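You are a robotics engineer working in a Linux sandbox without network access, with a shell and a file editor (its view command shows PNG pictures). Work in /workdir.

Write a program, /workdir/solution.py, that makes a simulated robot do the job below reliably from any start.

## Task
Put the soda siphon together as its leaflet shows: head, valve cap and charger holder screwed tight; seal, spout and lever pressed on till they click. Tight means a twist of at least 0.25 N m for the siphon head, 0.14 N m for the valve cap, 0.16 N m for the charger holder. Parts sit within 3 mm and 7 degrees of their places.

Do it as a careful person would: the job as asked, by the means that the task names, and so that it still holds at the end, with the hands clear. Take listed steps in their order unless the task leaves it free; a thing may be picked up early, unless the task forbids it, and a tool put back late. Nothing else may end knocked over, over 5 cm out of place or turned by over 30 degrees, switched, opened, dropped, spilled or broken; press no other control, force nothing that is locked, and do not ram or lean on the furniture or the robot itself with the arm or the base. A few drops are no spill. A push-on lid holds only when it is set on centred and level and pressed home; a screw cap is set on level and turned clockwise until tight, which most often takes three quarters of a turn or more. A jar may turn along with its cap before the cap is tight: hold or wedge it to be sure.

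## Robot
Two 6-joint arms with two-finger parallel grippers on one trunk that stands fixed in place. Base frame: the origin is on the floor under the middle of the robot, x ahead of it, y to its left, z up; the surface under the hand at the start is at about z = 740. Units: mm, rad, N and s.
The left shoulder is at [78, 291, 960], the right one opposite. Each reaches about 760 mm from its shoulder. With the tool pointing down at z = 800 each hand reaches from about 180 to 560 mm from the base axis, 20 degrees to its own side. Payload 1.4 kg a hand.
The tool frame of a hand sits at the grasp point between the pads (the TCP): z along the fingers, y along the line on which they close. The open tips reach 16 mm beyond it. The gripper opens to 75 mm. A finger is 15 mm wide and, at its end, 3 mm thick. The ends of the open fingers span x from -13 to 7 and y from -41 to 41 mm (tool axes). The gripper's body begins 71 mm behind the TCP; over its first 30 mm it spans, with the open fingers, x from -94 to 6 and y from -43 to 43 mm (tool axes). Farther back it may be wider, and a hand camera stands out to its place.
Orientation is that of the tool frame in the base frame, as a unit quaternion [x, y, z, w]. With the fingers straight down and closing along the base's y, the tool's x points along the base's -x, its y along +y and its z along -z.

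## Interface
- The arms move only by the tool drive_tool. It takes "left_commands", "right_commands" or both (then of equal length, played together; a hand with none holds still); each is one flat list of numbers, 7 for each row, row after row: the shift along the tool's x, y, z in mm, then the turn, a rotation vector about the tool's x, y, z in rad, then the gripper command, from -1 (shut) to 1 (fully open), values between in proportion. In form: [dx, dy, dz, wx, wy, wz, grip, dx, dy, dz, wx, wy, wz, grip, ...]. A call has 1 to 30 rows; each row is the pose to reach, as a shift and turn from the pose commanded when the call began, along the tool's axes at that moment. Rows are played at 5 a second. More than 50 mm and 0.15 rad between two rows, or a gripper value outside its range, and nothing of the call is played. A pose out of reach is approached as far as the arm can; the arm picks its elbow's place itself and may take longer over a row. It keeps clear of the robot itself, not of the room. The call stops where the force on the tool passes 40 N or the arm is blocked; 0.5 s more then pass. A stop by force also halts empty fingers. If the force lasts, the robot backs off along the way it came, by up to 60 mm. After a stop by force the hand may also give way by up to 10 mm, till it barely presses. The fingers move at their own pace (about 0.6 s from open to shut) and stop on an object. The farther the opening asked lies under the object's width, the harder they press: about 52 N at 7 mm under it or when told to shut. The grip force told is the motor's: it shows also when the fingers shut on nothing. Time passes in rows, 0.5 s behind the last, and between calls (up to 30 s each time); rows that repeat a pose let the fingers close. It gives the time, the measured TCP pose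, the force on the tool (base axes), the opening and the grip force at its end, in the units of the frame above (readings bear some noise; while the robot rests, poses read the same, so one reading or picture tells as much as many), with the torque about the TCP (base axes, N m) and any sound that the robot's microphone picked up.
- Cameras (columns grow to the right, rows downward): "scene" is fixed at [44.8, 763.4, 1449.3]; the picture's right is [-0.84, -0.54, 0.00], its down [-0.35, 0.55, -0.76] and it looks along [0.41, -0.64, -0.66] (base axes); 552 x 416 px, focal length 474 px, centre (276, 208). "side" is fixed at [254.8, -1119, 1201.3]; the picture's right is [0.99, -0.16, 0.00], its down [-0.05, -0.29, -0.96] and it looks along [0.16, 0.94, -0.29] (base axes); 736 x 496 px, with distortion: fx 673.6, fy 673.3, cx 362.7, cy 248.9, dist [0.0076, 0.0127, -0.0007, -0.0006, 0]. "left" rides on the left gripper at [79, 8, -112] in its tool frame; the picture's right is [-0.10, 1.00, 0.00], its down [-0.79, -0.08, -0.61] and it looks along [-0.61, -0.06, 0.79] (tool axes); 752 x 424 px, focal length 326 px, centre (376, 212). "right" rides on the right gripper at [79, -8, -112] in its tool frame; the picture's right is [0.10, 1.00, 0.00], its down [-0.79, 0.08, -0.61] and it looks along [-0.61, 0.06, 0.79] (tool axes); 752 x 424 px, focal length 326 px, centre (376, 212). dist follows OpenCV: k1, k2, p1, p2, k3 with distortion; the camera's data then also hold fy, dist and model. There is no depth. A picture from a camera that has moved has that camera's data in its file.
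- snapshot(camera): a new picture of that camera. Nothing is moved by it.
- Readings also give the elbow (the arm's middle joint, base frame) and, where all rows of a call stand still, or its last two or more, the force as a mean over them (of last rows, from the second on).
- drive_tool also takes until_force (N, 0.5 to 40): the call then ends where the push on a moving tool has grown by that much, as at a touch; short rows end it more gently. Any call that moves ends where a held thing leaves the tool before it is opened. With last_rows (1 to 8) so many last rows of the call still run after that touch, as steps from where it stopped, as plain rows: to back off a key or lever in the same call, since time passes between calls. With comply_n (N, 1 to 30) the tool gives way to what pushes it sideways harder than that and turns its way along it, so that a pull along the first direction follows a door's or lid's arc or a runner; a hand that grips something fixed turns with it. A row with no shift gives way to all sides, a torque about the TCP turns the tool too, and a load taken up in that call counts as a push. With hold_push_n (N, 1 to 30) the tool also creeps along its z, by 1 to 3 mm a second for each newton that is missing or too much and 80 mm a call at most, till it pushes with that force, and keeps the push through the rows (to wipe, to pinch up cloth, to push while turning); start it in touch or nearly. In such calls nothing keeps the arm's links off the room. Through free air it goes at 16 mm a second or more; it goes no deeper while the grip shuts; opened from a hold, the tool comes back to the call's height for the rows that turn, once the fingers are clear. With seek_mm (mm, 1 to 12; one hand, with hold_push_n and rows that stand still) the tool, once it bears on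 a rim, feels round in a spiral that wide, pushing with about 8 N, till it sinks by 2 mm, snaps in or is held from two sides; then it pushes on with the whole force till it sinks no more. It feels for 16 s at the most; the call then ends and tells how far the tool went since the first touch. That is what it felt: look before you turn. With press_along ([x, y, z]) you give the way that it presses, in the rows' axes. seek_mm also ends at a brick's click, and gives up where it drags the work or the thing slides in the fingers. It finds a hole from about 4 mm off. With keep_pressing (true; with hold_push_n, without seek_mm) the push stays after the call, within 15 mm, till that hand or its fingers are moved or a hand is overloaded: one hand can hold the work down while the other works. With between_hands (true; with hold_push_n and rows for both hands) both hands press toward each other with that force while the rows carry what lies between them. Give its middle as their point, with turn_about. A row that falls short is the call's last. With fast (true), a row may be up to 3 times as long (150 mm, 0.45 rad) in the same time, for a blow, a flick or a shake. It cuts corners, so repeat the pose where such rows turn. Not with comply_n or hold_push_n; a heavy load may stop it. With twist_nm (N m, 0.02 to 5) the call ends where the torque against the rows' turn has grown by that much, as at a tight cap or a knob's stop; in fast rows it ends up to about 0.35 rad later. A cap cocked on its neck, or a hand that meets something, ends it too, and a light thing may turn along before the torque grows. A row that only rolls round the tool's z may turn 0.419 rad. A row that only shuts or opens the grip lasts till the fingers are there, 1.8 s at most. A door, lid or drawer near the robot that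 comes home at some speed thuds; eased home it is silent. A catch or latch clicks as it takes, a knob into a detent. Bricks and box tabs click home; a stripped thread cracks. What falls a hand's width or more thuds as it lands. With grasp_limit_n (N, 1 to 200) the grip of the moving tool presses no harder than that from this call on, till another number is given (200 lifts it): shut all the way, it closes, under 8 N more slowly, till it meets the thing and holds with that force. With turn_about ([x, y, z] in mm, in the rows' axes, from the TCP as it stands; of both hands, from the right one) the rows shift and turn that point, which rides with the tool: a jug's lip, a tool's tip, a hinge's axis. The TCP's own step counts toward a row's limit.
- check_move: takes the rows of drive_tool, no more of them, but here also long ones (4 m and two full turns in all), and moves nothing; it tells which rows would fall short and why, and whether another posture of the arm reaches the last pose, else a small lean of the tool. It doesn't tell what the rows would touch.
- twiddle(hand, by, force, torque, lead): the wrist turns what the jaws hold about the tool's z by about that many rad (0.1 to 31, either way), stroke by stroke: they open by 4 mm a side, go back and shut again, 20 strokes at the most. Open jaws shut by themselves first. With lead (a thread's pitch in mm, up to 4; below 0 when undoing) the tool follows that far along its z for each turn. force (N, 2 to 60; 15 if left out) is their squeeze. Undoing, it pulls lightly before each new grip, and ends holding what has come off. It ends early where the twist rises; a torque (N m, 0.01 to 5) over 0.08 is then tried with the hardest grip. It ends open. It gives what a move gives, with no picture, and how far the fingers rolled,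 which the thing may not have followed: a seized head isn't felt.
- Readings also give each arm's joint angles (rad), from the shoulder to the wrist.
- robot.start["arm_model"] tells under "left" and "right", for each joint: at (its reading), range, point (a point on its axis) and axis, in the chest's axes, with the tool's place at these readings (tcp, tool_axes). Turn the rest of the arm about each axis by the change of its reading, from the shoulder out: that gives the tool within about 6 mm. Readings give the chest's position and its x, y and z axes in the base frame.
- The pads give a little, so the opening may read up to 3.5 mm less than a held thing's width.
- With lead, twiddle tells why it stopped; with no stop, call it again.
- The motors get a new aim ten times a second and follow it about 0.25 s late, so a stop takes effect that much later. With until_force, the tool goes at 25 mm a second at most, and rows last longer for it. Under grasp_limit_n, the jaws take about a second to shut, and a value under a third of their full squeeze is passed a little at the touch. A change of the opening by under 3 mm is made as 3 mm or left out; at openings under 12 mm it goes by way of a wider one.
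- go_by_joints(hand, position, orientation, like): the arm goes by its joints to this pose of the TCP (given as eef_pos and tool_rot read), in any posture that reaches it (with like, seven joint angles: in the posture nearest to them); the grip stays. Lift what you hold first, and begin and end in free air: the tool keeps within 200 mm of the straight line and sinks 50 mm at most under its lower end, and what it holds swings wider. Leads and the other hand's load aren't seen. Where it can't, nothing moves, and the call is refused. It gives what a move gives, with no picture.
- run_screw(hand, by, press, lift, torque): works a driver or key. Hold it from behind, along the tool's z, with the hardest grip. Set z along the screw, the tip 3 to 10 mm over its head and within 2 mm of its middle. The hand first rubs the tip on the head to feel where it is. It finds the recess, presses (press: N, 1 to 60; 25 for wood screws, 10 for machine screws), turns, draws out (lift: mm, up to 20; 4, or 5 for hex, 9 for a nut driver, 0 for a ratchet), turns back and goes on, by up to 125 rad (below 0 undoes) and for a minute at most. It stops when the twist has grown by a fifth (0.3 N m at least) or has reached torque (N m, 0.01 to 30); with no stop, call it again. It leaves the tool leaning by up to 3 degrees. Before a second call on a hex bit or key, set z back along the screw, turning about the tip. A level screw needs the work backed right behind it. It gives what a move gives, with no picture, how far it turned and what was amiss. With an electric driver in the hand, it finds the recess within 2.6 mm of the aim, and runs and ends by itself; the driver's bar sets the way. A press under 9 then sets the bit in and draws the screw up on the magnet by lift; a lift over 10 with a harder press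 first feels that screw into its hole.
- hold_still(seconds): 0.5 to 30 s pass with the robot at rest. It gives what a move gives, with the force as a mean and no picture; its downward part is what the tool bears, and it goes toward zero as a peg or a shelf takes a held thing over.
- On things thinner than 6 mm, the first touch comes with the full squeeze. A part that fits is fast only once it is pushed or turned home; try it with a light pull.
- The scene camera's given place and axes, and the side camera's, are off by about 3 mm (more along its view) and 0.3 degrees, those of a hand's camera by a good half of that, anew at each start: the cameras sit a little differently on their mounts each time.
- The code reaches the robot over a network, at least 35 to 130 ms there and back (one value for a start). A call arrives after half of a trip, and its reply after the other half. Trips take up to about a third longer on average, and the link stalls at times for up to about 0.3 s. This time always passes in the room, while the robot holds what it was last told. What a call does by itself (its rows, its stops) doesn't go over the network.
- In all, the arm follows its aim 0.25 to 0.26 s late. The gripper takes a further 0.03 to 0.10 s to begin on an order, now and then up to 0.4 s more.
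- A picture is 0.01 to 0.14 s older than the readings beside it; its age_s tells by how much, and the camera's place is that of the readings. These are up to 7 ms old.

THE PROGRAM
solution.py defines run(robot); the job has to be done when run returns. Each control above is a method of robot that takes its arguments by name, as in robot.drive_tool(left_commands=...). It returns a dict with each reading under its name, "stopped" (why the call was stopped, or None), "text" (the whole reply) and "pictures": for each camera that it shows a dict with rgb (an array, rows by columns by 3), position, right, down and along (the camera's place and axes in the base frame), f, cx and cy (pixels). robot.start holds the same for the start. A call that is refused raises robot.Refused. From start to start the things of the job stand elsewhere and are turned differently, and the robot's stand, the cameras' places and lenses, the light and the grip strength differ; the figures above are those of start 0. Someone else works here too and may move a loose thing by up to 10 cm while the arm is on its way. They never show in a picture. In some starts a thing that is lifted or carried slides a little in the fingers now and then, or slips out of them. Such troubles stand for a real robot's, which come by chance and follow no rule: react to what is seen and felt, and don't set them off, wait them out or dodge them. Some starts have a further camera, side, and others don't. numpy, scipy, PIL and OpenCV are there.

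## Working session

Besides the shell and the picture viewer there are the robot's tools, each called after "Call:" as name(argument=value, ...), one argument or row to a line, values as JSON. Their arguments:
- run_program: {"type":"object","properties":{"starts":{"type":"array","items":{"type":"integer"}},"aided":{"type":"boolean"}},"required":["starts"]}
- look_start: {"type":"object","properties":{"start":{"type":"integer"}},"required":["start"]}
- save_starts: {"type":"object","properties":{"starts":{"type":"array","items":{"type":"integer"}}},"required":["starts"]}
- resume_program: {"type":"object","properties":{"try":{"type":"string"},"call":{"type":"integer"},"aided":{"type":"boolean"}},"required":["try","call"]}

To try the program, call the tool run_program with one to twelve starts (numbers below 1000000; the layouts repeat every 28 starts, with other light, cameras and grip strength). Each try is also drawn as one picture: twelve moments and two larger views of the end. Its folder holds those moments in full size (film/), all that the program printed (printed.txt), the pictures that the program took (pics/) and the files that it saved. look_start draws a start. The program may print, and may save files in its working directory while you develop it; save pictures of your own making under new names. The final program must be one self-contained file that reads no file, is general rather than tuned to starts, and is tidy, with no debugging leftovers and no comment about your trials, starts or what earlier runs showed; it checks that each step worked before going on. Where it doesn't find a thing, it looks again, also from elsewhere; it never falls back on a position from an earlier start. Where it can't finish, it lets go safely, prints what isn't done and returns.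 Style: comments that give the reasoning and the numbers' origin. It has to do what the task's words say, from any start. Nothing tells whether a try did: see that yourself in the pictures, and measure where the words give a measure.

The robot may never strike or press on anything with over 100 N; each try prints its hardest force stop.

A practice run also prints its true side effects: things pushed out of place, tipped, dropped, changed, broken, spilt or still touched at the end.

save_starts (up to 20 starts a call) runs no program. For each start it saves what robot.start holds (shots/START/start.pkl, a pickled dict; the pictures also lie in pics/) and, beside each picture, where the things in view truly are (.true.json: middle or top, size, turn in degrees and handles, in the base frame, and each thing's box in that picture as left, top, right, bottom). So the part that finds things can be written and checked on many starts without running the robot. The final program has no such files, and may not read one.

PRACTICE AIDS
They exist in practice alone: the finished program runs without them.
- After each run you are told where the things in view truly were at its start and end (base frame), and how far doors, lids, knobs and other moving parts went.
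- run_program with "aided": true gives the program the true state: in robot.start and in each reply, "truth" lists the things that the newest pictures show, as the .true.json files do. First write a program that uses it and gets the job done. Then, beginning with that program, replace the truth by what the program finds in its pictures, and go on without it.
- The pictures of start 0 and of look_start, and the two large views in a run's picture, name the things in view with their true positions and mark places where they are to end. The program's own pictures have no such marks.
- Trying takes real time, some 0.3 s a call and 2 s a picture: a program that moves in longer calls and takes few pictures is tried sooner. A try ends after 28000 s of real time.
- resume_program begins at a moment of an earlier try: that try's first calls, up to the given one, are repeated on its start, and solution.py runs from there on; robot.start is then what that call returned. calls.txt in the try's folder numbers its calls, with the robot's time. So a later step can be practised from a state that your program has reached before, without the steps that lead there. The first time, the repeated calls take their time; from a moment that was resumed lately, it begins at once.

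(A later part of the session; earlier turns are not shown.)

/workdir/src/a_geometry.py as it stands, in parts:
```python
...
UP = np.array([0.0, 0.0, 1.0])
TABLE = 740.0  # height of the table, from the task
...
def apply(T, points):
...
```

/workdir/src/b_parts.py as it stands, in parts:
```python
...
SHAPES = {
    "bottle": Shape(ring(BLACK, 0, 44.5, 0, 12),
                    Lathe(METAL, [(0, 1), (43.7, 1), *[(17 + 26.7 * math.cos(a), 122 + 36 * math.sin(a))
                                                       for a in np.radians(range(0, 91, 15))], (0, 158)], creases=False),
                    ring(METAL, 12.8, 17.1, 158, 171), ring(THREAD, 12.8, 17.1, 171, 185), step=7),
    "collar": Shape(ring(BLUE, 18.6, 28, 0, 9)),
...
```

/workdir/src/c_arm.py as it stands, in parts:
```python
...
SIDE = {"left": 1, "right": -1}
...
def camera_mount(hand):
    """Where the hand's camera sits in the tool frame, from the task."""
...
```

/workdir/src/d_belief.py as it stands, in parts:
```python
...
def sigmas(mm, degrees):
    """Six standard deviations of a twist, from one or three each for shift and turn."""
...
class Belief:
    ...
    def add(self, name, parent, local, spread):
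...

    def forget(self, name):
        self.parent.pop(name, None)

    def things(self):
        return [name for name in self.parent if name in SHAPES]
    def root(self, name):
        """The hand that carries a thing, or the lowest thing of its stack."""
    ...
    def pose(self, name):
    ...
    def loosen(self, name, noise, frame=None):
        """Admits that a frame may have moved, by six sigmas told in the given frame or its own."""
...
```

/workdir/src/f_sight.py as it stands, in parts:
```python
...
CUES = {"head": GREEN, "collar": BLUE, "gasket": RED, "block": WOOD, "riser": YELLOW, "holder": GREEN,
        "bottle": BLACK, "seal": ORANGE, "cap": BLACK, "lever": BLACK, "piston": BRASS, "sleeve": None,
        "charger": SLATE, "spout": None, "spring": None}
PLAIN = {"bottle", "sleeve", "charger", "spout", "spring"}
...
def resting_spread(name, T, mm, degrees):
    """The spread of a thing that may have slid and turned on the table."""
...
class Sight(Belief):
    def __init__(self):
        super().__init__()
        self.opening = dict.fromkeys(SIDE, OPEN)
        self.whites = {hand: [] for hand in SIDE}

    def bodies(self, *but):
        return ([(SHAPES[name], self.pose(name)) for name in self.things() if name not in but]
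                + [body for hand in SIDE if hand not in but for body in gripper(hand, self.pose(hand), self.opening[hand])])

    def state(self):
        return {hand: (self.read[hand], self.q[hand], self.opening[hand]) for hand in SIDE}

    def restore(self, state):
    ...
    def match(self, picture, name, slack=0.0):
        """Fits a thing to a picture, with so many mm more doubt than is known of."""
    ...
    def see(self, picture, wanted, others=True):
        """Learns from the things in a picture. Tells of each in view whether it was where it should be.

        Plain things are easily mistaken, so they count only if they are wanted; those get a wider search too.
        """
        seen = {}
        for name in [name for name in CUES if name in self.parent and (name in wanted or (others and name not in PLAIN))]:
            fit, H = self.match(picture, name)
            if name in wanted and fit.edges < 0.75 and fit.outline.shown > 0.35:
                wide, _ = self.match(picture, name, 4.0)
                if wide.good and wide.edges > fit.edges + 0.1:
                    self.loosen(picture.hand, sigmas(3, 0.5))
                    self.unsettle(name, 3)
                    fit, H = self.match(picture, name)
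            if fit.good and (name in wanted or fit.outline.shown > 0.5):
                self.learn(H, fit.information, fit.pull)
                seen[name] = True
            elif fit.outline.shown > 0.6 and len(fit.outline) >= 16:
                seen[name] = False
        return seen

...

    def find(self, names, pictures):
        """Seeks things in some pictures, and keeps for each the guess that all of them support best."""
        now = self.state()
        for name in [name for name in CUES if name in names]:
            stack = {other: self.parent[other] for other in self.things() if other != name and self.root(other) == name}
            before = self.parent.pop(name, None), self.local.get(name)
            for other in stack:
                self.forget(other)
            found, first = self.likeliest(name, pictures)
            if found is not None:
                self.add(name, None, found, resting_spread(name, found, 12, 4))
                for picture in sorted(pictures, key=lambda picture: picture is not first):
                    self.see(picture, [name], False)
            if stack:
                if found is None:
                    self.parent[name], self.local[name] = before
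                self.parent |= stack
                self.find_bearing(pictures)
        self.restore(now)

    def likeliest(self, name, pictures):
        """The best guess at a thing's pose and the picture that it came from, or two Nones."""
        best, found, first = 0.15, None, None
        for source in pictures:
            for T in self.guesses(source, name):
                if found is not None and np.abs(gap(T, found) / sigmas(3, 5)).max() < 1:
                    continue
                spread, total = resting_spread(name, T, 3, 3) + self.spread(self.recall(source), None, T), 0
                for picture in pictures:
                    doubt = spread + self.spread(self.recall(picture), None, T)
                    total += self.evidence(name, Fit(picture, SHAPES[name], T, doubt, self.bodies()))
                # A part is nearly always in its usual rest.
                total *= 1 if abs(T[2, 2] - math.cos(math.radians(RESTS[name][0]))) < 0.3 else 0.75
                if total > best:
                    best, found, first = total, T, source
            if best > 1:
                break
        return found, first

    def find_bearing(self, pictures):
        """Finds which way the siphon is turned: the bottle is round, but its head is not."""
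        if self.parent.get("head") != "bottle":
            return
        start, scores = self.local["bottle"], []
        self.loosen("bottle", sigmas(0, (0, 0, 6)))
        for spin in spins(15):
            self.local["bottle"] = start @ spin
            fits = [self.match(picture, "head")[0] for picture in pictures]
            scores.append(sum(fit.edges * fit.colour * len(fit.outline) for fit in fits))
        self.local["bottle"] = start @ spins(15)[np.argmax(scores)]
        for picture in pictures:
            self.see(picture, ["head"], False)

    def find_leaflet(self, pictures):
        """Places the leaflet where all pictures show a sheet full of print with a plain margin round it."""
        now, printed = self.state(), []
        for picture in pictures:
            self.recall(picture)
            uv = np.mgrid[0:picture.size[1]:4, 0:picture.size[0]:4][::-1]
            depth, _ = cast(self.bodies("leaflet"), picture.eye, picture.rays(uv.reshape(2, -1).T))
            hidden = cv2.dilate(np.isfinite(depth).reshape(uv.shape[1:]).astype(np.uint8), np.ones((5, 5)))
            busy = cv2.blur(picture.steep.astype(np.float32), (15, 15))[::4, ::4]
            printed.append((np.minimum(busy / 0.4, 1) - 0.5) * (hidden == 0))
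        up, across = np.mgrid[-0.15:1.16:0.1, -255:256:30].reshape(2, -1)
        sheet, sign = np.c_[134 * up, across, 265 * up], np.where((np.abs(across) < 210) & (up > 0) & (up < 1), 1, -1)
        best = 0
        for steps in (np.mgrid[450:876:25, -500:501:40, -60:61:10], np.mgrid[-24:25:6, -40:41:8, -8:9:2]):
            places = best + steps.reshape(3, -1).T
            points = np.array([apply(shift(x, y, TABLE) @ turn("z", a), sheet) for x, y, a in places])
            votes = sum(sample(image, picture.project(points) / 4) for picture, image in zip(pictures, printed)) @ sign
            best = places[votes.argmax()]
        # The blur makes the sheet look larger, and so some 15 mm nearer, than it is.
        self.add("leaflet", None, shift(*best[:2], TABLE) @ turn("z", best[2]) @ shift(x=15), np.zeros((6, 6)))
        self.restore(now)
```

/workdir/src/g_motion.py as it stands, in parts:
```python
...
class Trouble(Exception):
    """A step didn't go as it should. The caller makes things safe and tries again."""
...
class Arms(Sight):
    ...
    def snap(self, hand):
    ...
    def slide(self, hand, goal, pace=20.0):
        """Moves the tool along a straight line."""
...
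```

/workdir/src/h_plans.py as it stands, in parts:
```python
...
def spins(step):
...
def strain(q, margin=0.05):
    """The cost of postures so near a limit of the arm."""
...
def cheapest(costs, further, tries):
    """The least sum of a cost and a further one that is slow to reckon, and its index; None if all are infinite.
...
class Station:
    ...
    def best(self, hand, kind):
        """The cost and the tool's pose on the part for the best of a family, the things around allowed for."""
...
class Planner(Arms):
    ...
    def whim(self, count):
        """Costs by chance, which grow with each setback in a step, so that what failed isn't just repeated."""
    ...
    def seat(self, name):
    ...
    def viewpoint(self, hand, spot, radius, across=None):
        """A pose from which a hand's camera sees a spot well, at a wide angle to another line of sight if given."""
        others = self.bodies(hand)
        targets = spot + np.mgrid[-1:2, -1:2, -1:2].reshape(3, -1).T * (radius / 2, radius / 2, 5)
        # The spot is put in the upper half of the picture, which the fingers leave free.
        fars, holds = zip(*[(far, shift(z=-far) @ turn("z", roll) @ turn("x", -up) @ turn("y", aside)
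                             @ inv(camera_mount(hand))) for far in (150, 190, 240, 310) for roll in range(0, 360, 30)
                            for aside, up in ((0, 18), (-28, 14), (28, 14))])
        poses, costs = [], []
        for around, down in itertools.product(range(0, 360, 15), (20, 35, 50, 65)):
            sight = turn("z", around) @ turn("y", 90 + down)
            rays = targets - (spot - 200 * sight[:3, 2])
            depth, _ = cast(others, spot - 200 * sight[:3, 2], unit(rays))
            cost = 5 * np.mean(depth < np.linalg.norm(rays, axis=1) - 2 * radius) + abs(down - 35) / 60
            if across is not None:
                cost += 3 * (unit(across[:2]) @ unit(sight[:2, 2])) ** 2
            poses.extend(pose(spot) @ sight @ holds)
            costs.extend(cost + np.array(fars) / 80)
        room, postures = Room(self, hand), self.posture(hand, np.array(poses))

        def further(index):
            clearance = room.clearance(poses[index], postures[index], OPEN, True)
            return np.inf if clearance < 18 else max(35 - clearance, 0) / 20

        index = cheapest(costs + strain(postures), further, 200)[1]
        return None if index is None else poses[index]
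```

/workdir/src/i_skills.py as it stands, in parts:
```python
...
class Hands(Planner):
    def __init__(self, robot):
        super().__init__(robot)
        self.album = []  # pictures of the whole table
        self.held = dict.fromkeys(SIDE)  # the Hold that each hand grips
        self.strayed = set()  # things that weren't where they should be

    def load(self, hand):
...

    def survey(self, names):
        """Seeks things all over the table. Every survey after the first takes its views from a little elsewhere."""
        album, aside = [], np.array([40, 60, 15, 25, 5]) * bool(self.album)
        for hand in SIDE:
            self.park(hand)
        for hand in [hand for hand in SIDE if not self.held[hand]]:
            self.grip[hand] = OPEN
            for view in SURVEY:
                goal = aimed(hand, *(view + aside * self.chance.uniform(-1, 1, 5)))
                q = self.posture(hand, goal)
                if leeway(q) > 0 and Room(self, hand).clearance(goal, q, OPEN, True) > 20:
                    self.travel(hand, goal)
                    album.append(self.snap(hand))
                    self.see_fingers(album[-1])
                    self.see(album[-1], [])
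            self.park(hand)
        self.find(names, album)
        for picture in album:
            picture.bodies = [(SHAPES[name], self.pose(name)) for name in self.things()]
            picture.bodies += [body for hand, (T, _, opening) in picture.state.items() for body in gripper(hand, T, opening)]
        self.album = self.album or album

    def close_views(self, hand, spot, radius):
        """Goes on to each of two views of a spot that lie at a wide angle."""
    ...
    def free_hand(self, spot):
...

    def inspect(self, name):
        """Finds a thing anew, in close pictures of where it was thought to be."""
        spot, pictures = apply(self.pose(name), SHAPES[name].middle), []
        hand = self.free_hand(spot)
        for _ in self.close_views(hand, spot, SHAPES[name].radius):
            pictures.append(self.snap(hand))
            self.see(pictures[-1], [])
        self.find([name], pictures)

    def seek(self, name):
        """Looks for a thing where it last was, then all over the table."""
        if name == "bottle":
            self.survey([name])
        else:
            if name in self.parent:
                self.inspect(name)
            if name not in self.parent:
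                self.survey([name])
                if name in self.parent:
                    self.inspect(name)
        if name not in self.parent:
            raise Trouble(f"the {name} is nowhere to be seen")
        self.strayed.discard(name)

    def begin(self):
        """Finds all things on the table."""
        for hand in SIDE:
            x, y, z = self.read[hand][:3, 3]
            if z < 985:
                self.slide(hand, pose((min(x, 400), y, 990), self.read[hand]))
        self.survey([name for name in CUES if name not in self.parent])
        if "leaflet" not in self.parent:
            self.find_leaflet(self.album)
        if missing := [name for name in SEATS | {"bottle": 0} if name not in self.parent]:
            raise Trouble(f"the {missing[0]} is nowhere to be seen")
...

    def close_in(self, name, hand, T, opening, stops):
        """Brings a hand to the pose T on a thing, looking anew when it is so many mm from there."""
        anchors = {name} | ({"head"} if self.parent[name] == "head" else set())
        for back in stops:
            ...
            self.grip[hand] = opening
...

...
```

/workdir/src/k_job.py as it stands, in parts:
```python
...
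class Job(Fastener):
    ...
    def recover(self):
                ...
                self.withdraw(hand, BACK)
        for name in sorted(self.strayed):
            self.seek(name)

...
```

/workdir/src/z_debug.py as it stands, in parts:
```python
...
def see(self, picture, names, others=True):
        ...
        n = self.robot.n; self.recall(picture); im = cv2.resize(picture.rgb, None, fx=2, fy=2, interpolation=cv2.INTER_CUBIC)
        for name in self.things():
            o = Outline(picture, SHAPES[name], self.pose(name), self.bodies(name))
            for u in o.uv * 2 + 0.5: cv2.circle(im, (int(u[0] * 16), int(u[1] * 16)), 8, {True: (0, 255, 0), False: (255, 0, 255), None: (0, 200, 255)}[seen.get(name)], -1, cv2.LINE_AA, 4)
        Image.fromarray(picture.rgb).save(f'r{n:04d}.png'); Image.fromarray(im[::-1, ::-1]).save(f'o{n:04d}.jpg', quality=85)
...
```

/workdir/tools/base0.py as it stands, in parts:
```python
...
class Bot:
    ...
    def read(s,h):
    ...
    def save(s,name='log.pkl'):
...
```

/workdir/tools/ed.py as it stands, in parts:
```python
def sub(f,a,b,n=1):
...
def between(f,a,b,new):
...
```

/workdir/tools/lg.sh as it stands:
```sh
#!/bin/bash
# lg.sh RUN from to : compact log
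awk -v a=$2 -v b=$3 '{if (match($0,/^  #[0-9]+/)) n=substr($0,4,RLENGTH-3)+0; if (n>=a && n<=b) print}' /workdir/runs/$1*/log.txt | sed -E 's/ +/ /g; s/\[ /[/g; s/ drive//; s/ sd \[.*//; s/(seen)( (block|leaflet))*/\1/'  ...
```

```bash
cd /workdir; tools/lg.sh 036 1252 1310 200; ls runs/036*/
```

```text
 #1253 2140.4 l n18 [189.79 -23.66 -79.11 -0.38 0.11 -1.19 0.16] -> [366.5, 288.3, 1037.8] F [1.8, 0.5, 0.5] M [0.01, -0.01, -0.02] w 43.6 0.0 
 #1254 2144.5 l n18 [132.46 87.1 -29.43 -0.34 -0.02 -1.12 0.16] -> [300.6, 434.5, 1029.2] F [1.8, 0.1, 0.9] M [0.0, -0.01, -0.03] w 43.6 0.0 
 #1255 2148.2 l n15 [144.55 -226.17 -3.79 0.11 0.19 0.95 1. ] -> [309.4, 169.5, 994.9] F [0.1, 0.8, 1.1] M [-0.03, -0.02, -0.01] w 74.5 0.0 
 #1256 look l seen blo lev 
 #1257 2151.3 l n9 [-78.41 104.37 -35.88 -0.06 -0.29 -0.45 1. ] -> [418.7, 237.8, 1034.7] F [-2.1, 0.7, -0.8] M [-0.02, 0.04, -0.04] w 74.5 0.2 
 #1258 look l seen blo | MISSED cap
 #1259 2154.4 l n9 [-80.42 -78.06 -0.89 0.2 -0.24 0.39 1. ] -> [499.2, 168.2, 1059.6] F [-6.6, 2.5, -3.8] M [0.03, 0.03, 0.01] w 74.5 0.1 
 #1260 look l seen | MISSED cap
 #1261 2158.8 l n16 [147.55 82.93 -27.76 0.23 0.53 0.86 1. ] -> [397.5, 290.8, 1004.2] F [5.2, -0.5, 2.1] M [-0.05, -0.01, 0.02] w 74.5 0.0 
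 #1262 look l seen blo 
 #1263 2162.9 l n14 [107.38 -15.72 -16.01 -0.12 -0.06 -1. 1. ] -> [345.9, 385.9, 1022.1] F [3.6, 0.5, 1.8] M [-0.05, 0.01, -0.08] w 74.5 0.0 
 #1264 2166.1 l n13 [53.71 39.74 -7.73 -0.08 -0.09 -0.8 1. ] -> [301.3, 436.7, 1026.6] F [2.2, 1.3, 2.9] M [-0.02, 0.02, -0.05] w 74.5 0.0 
 #1265 2168.5 r n9 [111.75 144.23 -20.21 -0.06 0.25 -0.36 1. ] -> [290.9, -244.8, 1023.2] F [-2.4, -1.4, -1.8] M [-0.01, -0.04, 0.02] w 75.0 0.0 
 #1266 look r seen lev | MISSED hol
 #1267 2171.0 r n6 [-104.76 64.35 5.55 -0.01 -0.25 0.03 1. ] -> [401.4, -199.8, 1020.5] F [-4.2, -1.0, -2.8] M [0.01, 0.02, 0.04] w 75.0 0.1 
 #1268 look r seen 
 #1269 2173.4 r n6 [-73.67 3.07 -26.02 0.06 -0.26 0.17 1. ] -> [467.7, -210.3, 1064.3] F [-5.5, -1.5, -3.0] M [0.01, 0.01, 0.02] w 75.0 0.0 
 #1270 look r seen 
 #1271 2177.2 r n14 [67.62 -261.24 -7.27 0.08 0.25 0.14 1. ] -> [309.5, -427.6, 1028.3] F [-2.8, 0.9, -3.2] M [-0.05, -0.03, 0.01] w 75.0 0.1 
CHECKPOINT 1271_mount_lever 1271
>> mount lever
>> orient lever
>> pick lever
 #1272 2195.2 l n4 [-21.09 -1.93 -67.09 0.01 -0.09 -0. 1. ] -> [306.0, 438.3, 1098.6] F [2.9, 1.3, 2.2] M [0.04, 0.03, 0.04] w 74.5 0.2 
 #1273 2199.3 l n17 [71.22 -309.65 26.06 0.41 -0.17 0.86 1. ] -> [426.1, 145.2, 1044.3] F [-3.9, 2.3, -2.7] M [-0.01, 0.03, 0.0] w 74.5 0.1 
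 #1274 2203.4 l n17 [89.91 -348.19 11.31 0.49 -0.15 0.72 1. ] -> [236.8, -152.8, 994.3] F [0.1, 0.5, -0.7] M [0.01, 0.0, -0.02] w 74.5 0.1 
 #1275 2205.9 l n10 [86.33 -1.49 181.98 0. -0. -0. 1. ] -> [248.9, -197.0, 798.4] F [0.3, -0.4, 1.7] M [0.01, 0.02, -0.05] w 74.5 0.0 
 #1276 2206.9 l n2 [0.24 0.45 0.15 -0. -0. -0.01 1. ] -> [250.1, -196.1, 797.5] F [-0.1, -0.7, 2.0] M [0.07, 0.0, -0.02] w 74.5 0.1 
 #1277 look l seen LEVER 
 #1278 2208.7 l n4 [0.3 0.45 27.54 0. 0. 0. -0.46] -> [255.8, -212.8, 775.3] F [-2.2, 4.9, 1.6] M [0.02, -0.04, -0.01] w 19.6 0.0 
 #1279 look l seen LEVER 
 #1280 2210.7 l n5 [-1.7 -0.63 19.92 -0. 0. -0. -0.46] -> [259.6, -227.1, 761.7] F [-2.0, 5.1, 0.9] M [0.0, 0.0, -0.03] w 19.6 0.0 
 #1281 2211.6 l n2 [0.7 0.24 -0.05 0. 0. 0. -0.46] -> [259.9, -226.1, 761.1] F [1.3, -1.5, 0.0] M [-0.01, -0.01, -0.02] w 19.6 0.0 
 #1282 2213.4 l n3 [0. 0. 0. 0. 0. 0. -1.] {'grasp_limit_n': 30} -> [260.3, -226.5, 761.4] F [-1.7, 5.3, 1.3] M [-0.04, -0.04, -0.02] w 6.1 36.3 
 #1283 2215.2 l n6 [-15.48 -0.18 -19.72 0. -0. -0. -1. ] -> [259.3, -224.9, 782.7] F [1.3, -3.8, -2.3] M [-0.01, 0.04, 0.03] w 6.1 35.8 
 #1284 look l seen LEVER | lever rel [-123.34 -339.76 -182.62 -55.38 -14.67]
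>> carry lever
 #1285 2222.4 l n20 [-103.67 116.04 -186.31 -0.39 -0.67 -1.01 -1. ] -> [357.9, -153.8, 990.1] F [1.0, -5.0, 0.7] M [0.08, 0.07, -0.06] w 6.1 36.6 
 #1286 2226.9 l n20 [-205.25 59.18 -125.31 0.12 -0.68 -1.09 -1. ] -> [389.3, 25.1, 1159.0] F [2.1, -2.6, 1.6] M [0.07, 0.03, -0.08] w 6.1 36.7 
 #1287 2229.1 l n8 [-8.96 139.53 2.52 -0. -0. -0.01 -1. ] -> [388.2, 23.6, 1069.8] F [-1.2, -0.9, 19.3] M [1.11, 1.17, 0.08] w 6.3 37.0 
!! carry the left arm fell short by 52 mm
!! mount the left arm fell short by 52 mm
>> recover
 #1288 2230.3 l n3 [0. 0. 0. 0. 0. 0. -1.] -> [388.2, 23.5, 1069.8] F [-0.4, -0.9, 20.2] M [1.09, 1.16, 0.03] w 6.3 37.0 
 #1289 2231.3 l n2 [-0.01 -0.02 0.01 0. -0. 0. -1. ] -> [388.2, 23.5, 1069.8] F [-0.4, 0.0, 19.4] M [1.07, 1.16, 0.03] w 6.3 36.8 
CHECKPOINT 1289_mount_lever 1289
>> mount lever
>> carry lever
 #1290 2232.8 l n4 [-13.79 48.47 -4.87 -0.13 -0.02 0.17 -1. ] -> [386.4, 21.5, 1061.3] F [-1.8, 0.6, 36.1] M [2.05, 2.08, 0.08] w 6.5 37.3 
!! carry the left arm fell short by 43 mm
!! mount the left arm fell short by 43 mm
>> recover
 #1291 2234.0 l n3 [0. 0. 0. 0. 0. 0. -1.] -> [386.3, 21.4, 1061.2] F [-1.2, 0.8, 35.3] M [2.07, 2.03, 0.04] w 6.5 37.6 
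 #1292 2235.0 l n2 [-0.01 0.01 0.01 -0. -0. -0. -1. ] -> [386.4, 21.4, 1061.2] F [-0.6, 0.9, 36.2] M [2.05, 2.03, -0.01] w 6.5 37.4 
CHECKPOINT 1292_mount_lever 1292
>> mount lever
>> carry lever
 #1293 2235.9 l n4 [-12.28 40.4 -1.17 -0.1 -0.04 0.13 -1. ] -> [383.2, 21.2, 1077.1] F [0.3, 1.0, 5.0] M [0.35, 0.32, -0.1] w 6.3 37.4 ['stops so far: 1, the hardest at 42 N', 'stopped in row 2 (left 
!! carry the left arm was stopped: stopped in row 2 (left hand): the force on the tool passed its limit at 42 N (the readings are from after the stop); the commanded pose is now the measured one
!! mount the left arm was stopped: stopped in row 2 (left hand): the force on the tool passed its limit at 42 N (the readings are from after the stop); the commanded pose is now the measured one
>> recover
 #1294 2237.1 l n3 [0. 0. 0. 0. 0. 0. -1.] -> [383.3, 21.2, 1077.0] F [-0.7, 1.2, 2.3] M [0.32, 0.31, -0.07] w 6.1 36.8 ['stops so far: 1, the hardest at 42 N']
 #1295 2238.1 l n2 [0.02 0.01 -0. -0. 0. -0. -1. ] -> [383.4, 21.2, 1077.0] F [-1.0, 0.9, 3.2] M [0.37, 0.33, -0.09] w 6.1 36.8 ['stops so far: 1, the hardest at 42 N']
CHECKPOINT 1295_mount_lever 1295
>> mount lever
>> carry lever
 #1296 2239.8 l n5 [-18.72 55.07 -2.31 -0.14 -0.06 0.18 -1. ] -> [387.0, 22.0, 1064.6] F [-5.1, 3.1, 25.8] M [1.52, 1.75, 0.03] w 6.5 37.0 ['stops so far: 1, the hardest at 42 N']
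!! carry the left arm fell short by 46 mm
!! mount the left arm fell short by 46 mm
>> recover
 #1297 2240.9 l n3 [0. 0. 0. 0. 0. 0. -1.] -> [387.0, 22.0, 1064.6] F [-5.1, 3.4, 25.5] M [1.46, 1.69, 0.05] w 6.5 37.1 ['stops so far: 1, the hardest at 42 N']
 #1298 2241.9 l n2 [0.03 -0.01 0. 0. 0. -0. -1. ] -> [387.0, 22.1, 1064.6] F [-5.6, 3.4, 25.2] M [1.45, 1.64, 0.01] w 6.5 37.3 ['stops so far: 1, the hardest at 42 N']
CHECKPOINT 1298_mount_lever 1298
>> mount lever
>> carry lever
 #1299 2243.7 l n4 [-12.97 43.57 -2.72 -0.12 -0.03 0.15 -1. ] -> [384.8, 22.0, 1076.9] F [-0.5, 0.7, 2.9] M [0.31, 0.33, -0.08] w 6.3 37.1 ['stops so far: 2, the hardest at 42 N', 'stopped in row 4 (l
!! carry the left arm was stopped: stopped in row 4 (left hand): the arm was blocked (hand on something outside); the commanded pose is now the measured one
!! mount the left arm was stopped: stopped in row 4 (left hand): the arm was blocked (hand on something outside); the commanded pose is now the measured one
>> recover
 #1300 2244.9 l n3 [0. 0. 0. 0. 0. 0. -1.] -> [384.9, 22.0, 1076.9] F [-0.3, -0.4, 3.1] M [0.35, 0.36, -0.09] w 6.1 36.3 ['stops so far: 2, the hardest at 42 N']
 #1301 2245.8 l n2 [-0.01 0. -0.01 0. 0. 0. -1. ] -> [384.9, 22.0, 1076.8] F [-0.3, -0.5, 3.7] M [0.35, 0.37, 0.0] w 6.1 36.4 ['stops so far: 2, the hardest at 42 N']
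CHECKPOINT 1301_mount_lever 1301
>> mount lever
>> carry lever
 #1302 2247.5 l n5 [-18.04 54.85 -3.21 -0.14 -0.05 0.19 -1. ] -> [387.1, 21.5, 1063.7] F [-3.3, -0.6, 25.2] M [1.38, 1.58, 0.08] w 6.5 37.2 ['stops so far: 2, the hardest at 42 N']
!! carry the left arm fell short by 45 mm
!! mount the left arm fell short by 45 mm
>> recover
 #1303 2248.7 l n3 [0. 0. 0. 0. 0. 0. -1.] -> [387.1, 21.5, 1063.8] F [-4.0, -0.7, 25.1] M [1.4, 1.55, 0.13] w 6.5 37.0 ['stops so far: 2, the hardest at 42 N']
 #1304 2249.6 l n2 [0. -0. 0. 0. 0. 0. -1.] -> [387.1, 21.6, 1063.8] F [-2.5, -1.0, 25.3] M [1.44, 1.57, 0.17] w 6.5 37.3 ['stops so far: 2, the hardest at 42 N']
CHECKPOINT 1304_mount_lever 1304
>> mount lever
>> carry lever
 #1305 2251.5 l n4 [-13.1 42.75 -2.47 -0.11 -0.04 0.14 -1. ] -> [382.9, 20.5, 1076.4] F [-0.4, 0.8, 4.9] M [0.34, 0.29, -0.1] w 6.3 36.4 ['stops so far: 3, the hardest at 42 N', 'stopped in row 4 (lef
!! carry the left arm was stopped: stopped in row 4 (left hand): the arm was blocked (hand on something outside); the commanded pose is now the measured one
!! mount the left arm was stopped: stopped in row 4 (left hand): the arm was blocked (hand on something outside); the commanded pose is now the measured one
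Traceback (most recent call last):
 File "solution.py", line 2334, in run
 try: f(robot)
 ~^^^^^^^
 File "solution.py", line 2363, in run
 self.attempt(self.mount,'lever'); print(offs(self,'lever').round(1),tr(self,'lever','head')); self.finish()
 ~~~~~~~~~~~~^^^^^^^^^^^^^^^^^^^^
 File "solution.py", line 2234, in attempt
 raise Trouble("too many setbacks")
<run_path>.Trouble: too many setbacks

calls.pkl
calls.txt
cp_1271_mount_lever.pkl
cp_1289_mount_lever.pkl
cp_1292_mount_lever.pkl
cp_1295_mount_lever.pkl
cp_1298_mount_lever.pkl
cp_1301_mount_lever.pkl
cp_1304_mount_lever.pkl
film
film.png
log.txt
o1256.jpg
o1256.pkl
o1258.jpg
o1258.pkl
o1260.jpg
o1260.pkl
o1262.jpg
o1262.pkl
o1266.jpg
o1266.pkl
o1268.jpg
o1268.pkl
o1270.jpg
o1270.pkl
o1277.jpg
o1277.pkl
o1279.jpg
o1279.pkl
o1284.jpg
o1284.pkl
pics
printed.txt
r1256.png
r1258.png
r1260.png
r1262.png
r1266.png
r1268.png
r1270.png
r1277.png
r1279.png
r1284.png
solution.py
```

View /workdir/runs/036_start2805/film.png

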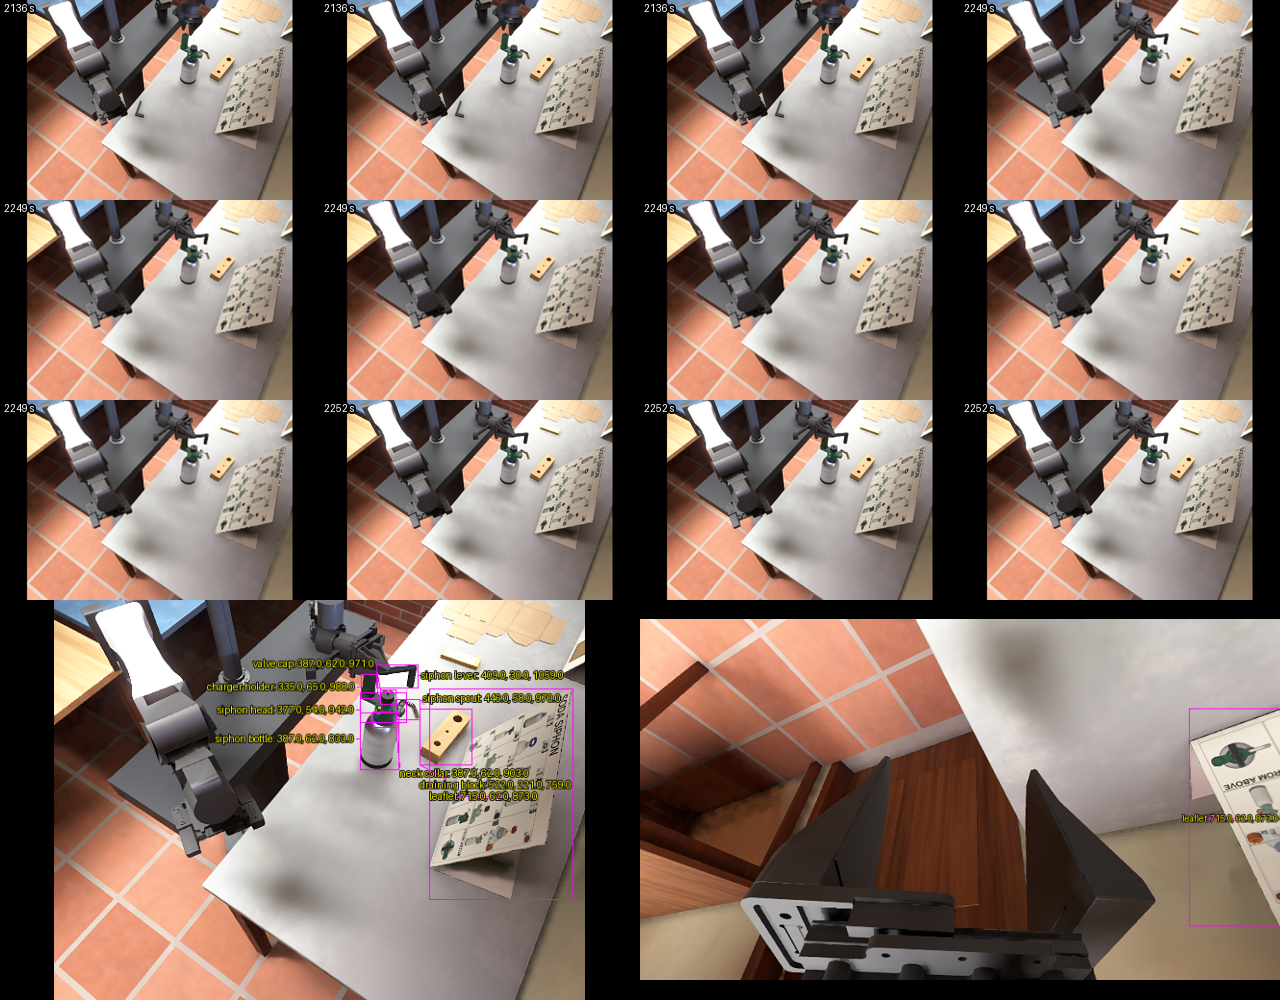

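```bash
cd /workdir; rm -f view/a.png; python - <<'E'
from PIL import Image
import glob
fs=[f'runs/036_start2805/o{n}.jpg' for n in (1256,1258,1260,1262,1266,1268)]
W=Image.new('RGB',(752*2,424*3))
for i,f in enumerate(fs): W.paste(Image.open(f).resize((752,424)),(752*(i%2),424*(i//2)))
W.save('view/a.png')
E
```

```text
(no output)
```

View /workdir/view/a.png

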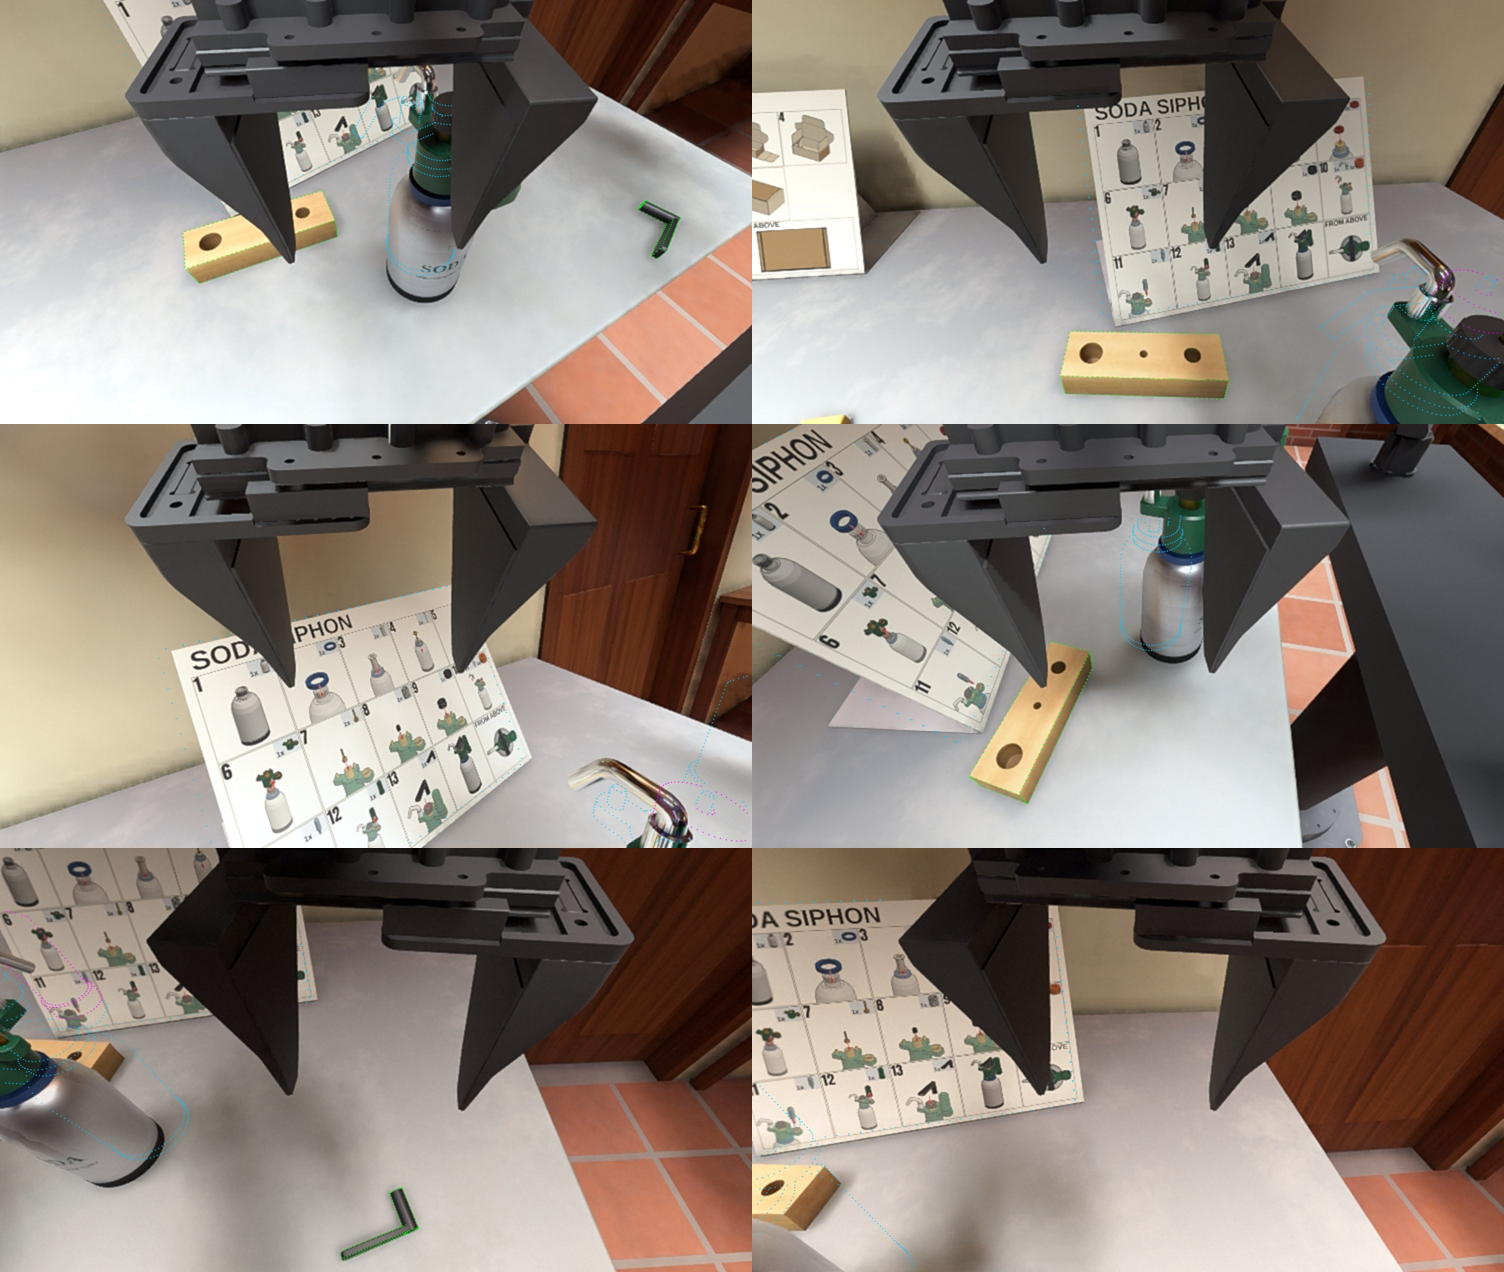

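```bash
cd /workdir; export OPENBLAS_NUM_THREADS=1; cp -r src /tmp/src_bak2; cat > /tmp/p.py <<'E'
exec(open('/workdir/tools/ed.py').read())
f='f_sight.py'
sub(f,'''        self.whites = {hand: [] for hand in SIDE}

    def bodies(self, *but):
        return ([(SHAPES[name], self.pose(name)) for name in self.things() if name not in but]
''','''        self.whites = {hand: [] for hand in SIDE}
        self.strayed = set(CUES)  # things that haven't been found yet, or weren't where they should be

    def placed(self):
        return [name for name in self.things() if self.root(name) not in self.strayed and name not in self.strayed]

    def bodies(self, *but):
        return ([(SHAPES[name], self.pose(name)) for name in self.placed() if name not in but]
''')
sub(f,'''        for name in [name for name in CUES if name in self.parent and (name in wanted or (others and name not in PLAIN))]:
''','''        for name in [name for name in CUES if name in self.placed() and (name in wanted or (others and name not in PLAIN))]:
''')
between(f,'    def find(self, names, pictures):','    def likeliest','''    def find(self, pictures):
        """Seeks the strayed things in some pictures, and keeps for each the guess that all of them support best."""
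        now = self.state()
        for name in [name for name in CUES if name in self.strayed and name not in self.parent.values()]:
            found, first = self.likeliest(name, pictures)
            if found is not None:
                self.add(name, None, found, resting_spread(name, found, 12, 4))
                self.strayed.remove(name)
                for picture in sorted(pictures, key=lambda picture: picture is not first):
                    self.see(picture, [name], False)
        self.restore(now)

''')
between(f,'    def find_bearing(self, pictures):','    def find_leaflet','''    def find_siphon(self, pictures):
        """Finds the bottle with the parts on it near its last place, and by the head which way it is turned."""
        now = self.state()
        self.strayed.remove("bottle")
        self.loosen("bottle", sigmas((25, 25, 0), (0, 0, 6)))
        seen = [self.see(picture, ["bottle"], False).get("bottle") for picture in pictures]
        if self.parent["head"] == "bottle":
            start, scores = self.local["bottle"], []
            for spin in spins(15):
                self.local["bottle"] = start @ spin
                fits = [self.match(picture, "head")[0] for picture in pictures]
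                scores.append(sum(fit.edges * fit.colour * len(fit.outline) for fit in fits))
            self.local["bottle"] = start @ spins(15)[np.argmax(scores)]
            seen = [self.see(picture, ["head"], False).get("head") for picture in pictures]
        if not any(seen) or False in seen:
            self.strayed.add("bottle")
        self.restore(now)

''')
f='i_skills.py'
sub(f,'''        self.strayed = set()  # things that weren't where they should be
''','')
sub(f,'''    def survey(self, names):
        """Seeks things all over''','''    def survey(self):
        """Seeks the strayed things all over''')
sub(f,'''        self.find(names, album)
        for picture in album:
            picture.bodies = [(SHAPES[name], self.pose(name)) for name in self.things()]''','''        self.find(album)
        for picture in album:
            picture.bodies = [(SHAPES[name], self.pose(name)) for name in self.placed()]''')
between(f,'    def inspect(self, name):','    def close_in','''    def inspect(self, name):
        """Seeks a thing in close pictures of where it was thought to be."""
        self.strayed.add(name)
        spot, pictures = apply(self.pose(name), SHAPES[name].middle), []
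        hand, stack = self.free_hand(spot), name in self.parent.values()
        for _ in self.close_views(hand, spot + 40 * stack * UP, SHAPES[name].radius):
            pictures.append(self.snap(hand))
            self.see(pictures[-1], [])
        (self.find_siphon if stack else self.find)(pictures)

    def seek(self, name):
        """Looks for a thing where it last was, then all over the table."""
        self.inspect(name)
        if name in self.strayed and name not in self.parent.values():
            self.survey()
            if name not in self.strayed:
                self.inspect(name)
        if name in self.strayed:
            raise Trouble(f"the {name} is nowhere to be seen")

    def begin(self):
        """Finds all things on the table."""
        for hand in SIDE:
            x, y, z = self.read[hand][:3, 3]
            if z < 985:
                self.slide(hand, pose((min(x, 400), y, 990), self.read[hand]))
        self.survey()
        if "leaflet" not in self.parent:
            self.find_leaflet(self.album)
        if missing := sorted(self.strayed - {"block"}):
            raise Trouble(f"the {missing[0]} is nowhere to be seen")
        self.floor = TABLE

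''')
sub('k_job.py','''        for name in sorted(self.strayed):
            self.seek(name)''','''        for name in self.things():
            if name in self.strayed:
                self.seek(name)''')
sub('d_belief.py','''    def forget(self, name):
        self.parent.pop(name, None)

''','')
f='h_plans.py'
sub(f,'''for far in (150, 190, 240, 310) for roll in range(0, 360, 30)
                            for aside, up''','''for far in np.array((150, 190, 240, 310)) + 2 * max(radius - 35, 0)
                            for roll in range(0, 360, 30) for aside, up''')
sub(f,'''        index = cheapest(costs + strain(postures), further, 200)[1]''','''        index = cheapest(costs + strain(postures) + self.whim(len(costs)), further, 200)[1]''')
E
python /tmp/p.py; grep -n "spins" src/*.py | head -3; cat tools/lib.py; cat > /tmp/t.py <<'E'
exec(open('/workdir/tools/fake.py').read())
w=load('034/holder_done')
t=time.time()
spot=apply(w.pose('bottle'),SHAPES['bottle'].middle)+40*UP
for h in SIDE:
    v=w.viewpoint(h,spot,SHAPES['bottle'].radius); e=(v@camera_mount(h))[:3,3]; print(h,v[:3,3],e,np.linalg.norm(e-spot),time.time()-t)
    v=w.viewpoint(h,spot,SHAPES['bottle'].radius,spot-e); e=(v@camera_mount(h))[:3,3]; print(h,v[:3,3],e,np.linalg.norm(e-spot),time.time()-t)
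w=load('034/1047_mount_charger')
spot=apply(w.seat('charger'),(0,0,9.7)); print(spot,{h:w.pose(h)[:3,3] for h in SIDE})
for h in SIDE: print(h,w.viewpoint(h,spot,15))
E
python /tmp/t.py; grep -nE '^(>>|<<|!!|PECK)' runs/034*/log.txt | sed -n 20,60p | cut -c1-200
```

```text
src/c_arm.py:85:    spins = np.hstack([np.cross(points, axes), axes])
src/c_arm.py:91:    terms = [spins * f[:, None] for f in factors]
src/f_sight.py:205:            for spin in spins(15):
# loads the program's modules (src/a_*.py ...) into the caller's globals
import glob as _g, sys, pickle, time
sys.path.insert(0,'/workdir/tools')
for _f in sorted(_g.glob('/workdir/src/[a-y]_*.py')): exec(compile(open(_f).read(),_f,'exec'))
from PIL import Image
from truth import SH
np.set_printoptions(precision=2,suppress=True,linewidth=200)
def tile(ims,out='/workdir/view/a.png',cols=6):
    ims=list(ims)
    while len(ims)%cols: ims.append(ims[0]*0)
    Image.fromarray(np.vstack([np.hstack(ims[i:i+cols]) for i in range(0,len(ims),cols)])).save(out)
left [ 418.13  150.25 1024.34] [ 442.32  285.11 1037.33] 287.2949098248663 0.3175675868988037
left [278.35 152.05 988.44] [ 154.09  118.7  1037.33] 287.2949098248663 0.609745979309082
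right [ 357.57  -42.91 1021.64] [ 381.41 -177.55 1037.33] 287.2949098248663 0.9239294528961182
right [ 290.35    8.75 1022.05] [ 154.09   -3.12 1037.33] 287.29490982486624 1.263585090637207
[327.13  57.49 962.21] {'left': array([261.6 , 127.42, 990.74]), 'right': array([ 301.  , -429.25, 1029.32])}
left [[  -0.81   -0.08    0.58  334.08]
 [  -0.1     1.      0.     57.28]
 [  -0.57   -0.06   -0.82 1002.57]
 [   0.      0.      0.      1.  ]]
right [[ -0.74   0.63   0.23 309.99]
 [  0.67   0.66   0.34 -13.41]
 [  0.07   0.41  -0.91 943.93]
 [  0.     0.     0.     1.  ]]
57:>> effort seal
58:<< effort 5.670482654500627
59:>> effort seal
60:<< effort 6.135959289614708
61:>> effort seal
62:<< effort 6.562963269299122
63:>> effort seal
64:<< effort 7.063777392253908
65:>> effort seal
66:<< effort 7.08683685897828
67:>> effort seal
68:<< effort 6.2114035665306435
69:>> effort seal
70:<< effort 5.520291336205386
71:>> effort seal
72:<< effort 5.50675077598366
73:>> effort seal
74:<< effort 5.51032097981467
75:>> pick seal
90:>> carry seal
95:>> insert seal
111:PECK seal False aim [0. 0.] from [ 0.41  0.24 11.3  -0.11 -0.04] to [ 1.43  1.21  7.85 -1.   -0.43]
118:PECK seal False aim [-0.18  0.17] from [ 0.07  0.11 10.23  0.47  0.1 ] to [ 0.7   1.03  7.48  0.05 -0.22]
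127:PECK seal True aim [ 0.03 -0.35] from [ 0.18 -0.66  9.77  0.54  0.33] to [ 0.41 -0.47  4.54  0.04  0.36]
130:>> release seal
133:>> check seal 3 5
136:<< release seal [ 0.2  0.   5.6 -2.5 -0.5] yaw 178.1 {'seal': ([334.0, 65.0, 957.0], [952.0, 962.0], 0, -80.0), 'head': ([376.0, 56.0, 942.0], [911.0, 973.0], 0, -180.0)}
137:>> effort seal
138:<< effort 2.2313808695502706
140:>> press seal
153:>> push left
163:<< push True
168:<< press seal [-0.1  0.1  0.8 -0.3 -0.5] yaw 177.6 {'seal': ([334.0, 65.0, 956.0], [951.0, 961.0], 0, -80.0), 'head': ([377.0, 56.0, 942.0], [911.0, 973.0], 0, -180.0)}
171:>> mount charger
172:>> orient charger
173:>> effort charger
174:<< effort 0.1683622363128396
175:>> pick charger
187:>> carry charger
192:>> insert charger
211:PECK charger True aim [0. 0.] from [ 0.75  0.26 12.45  0.13 -0.09] to [-0.72 -0.43  0.81  0.21 -0.13]
```

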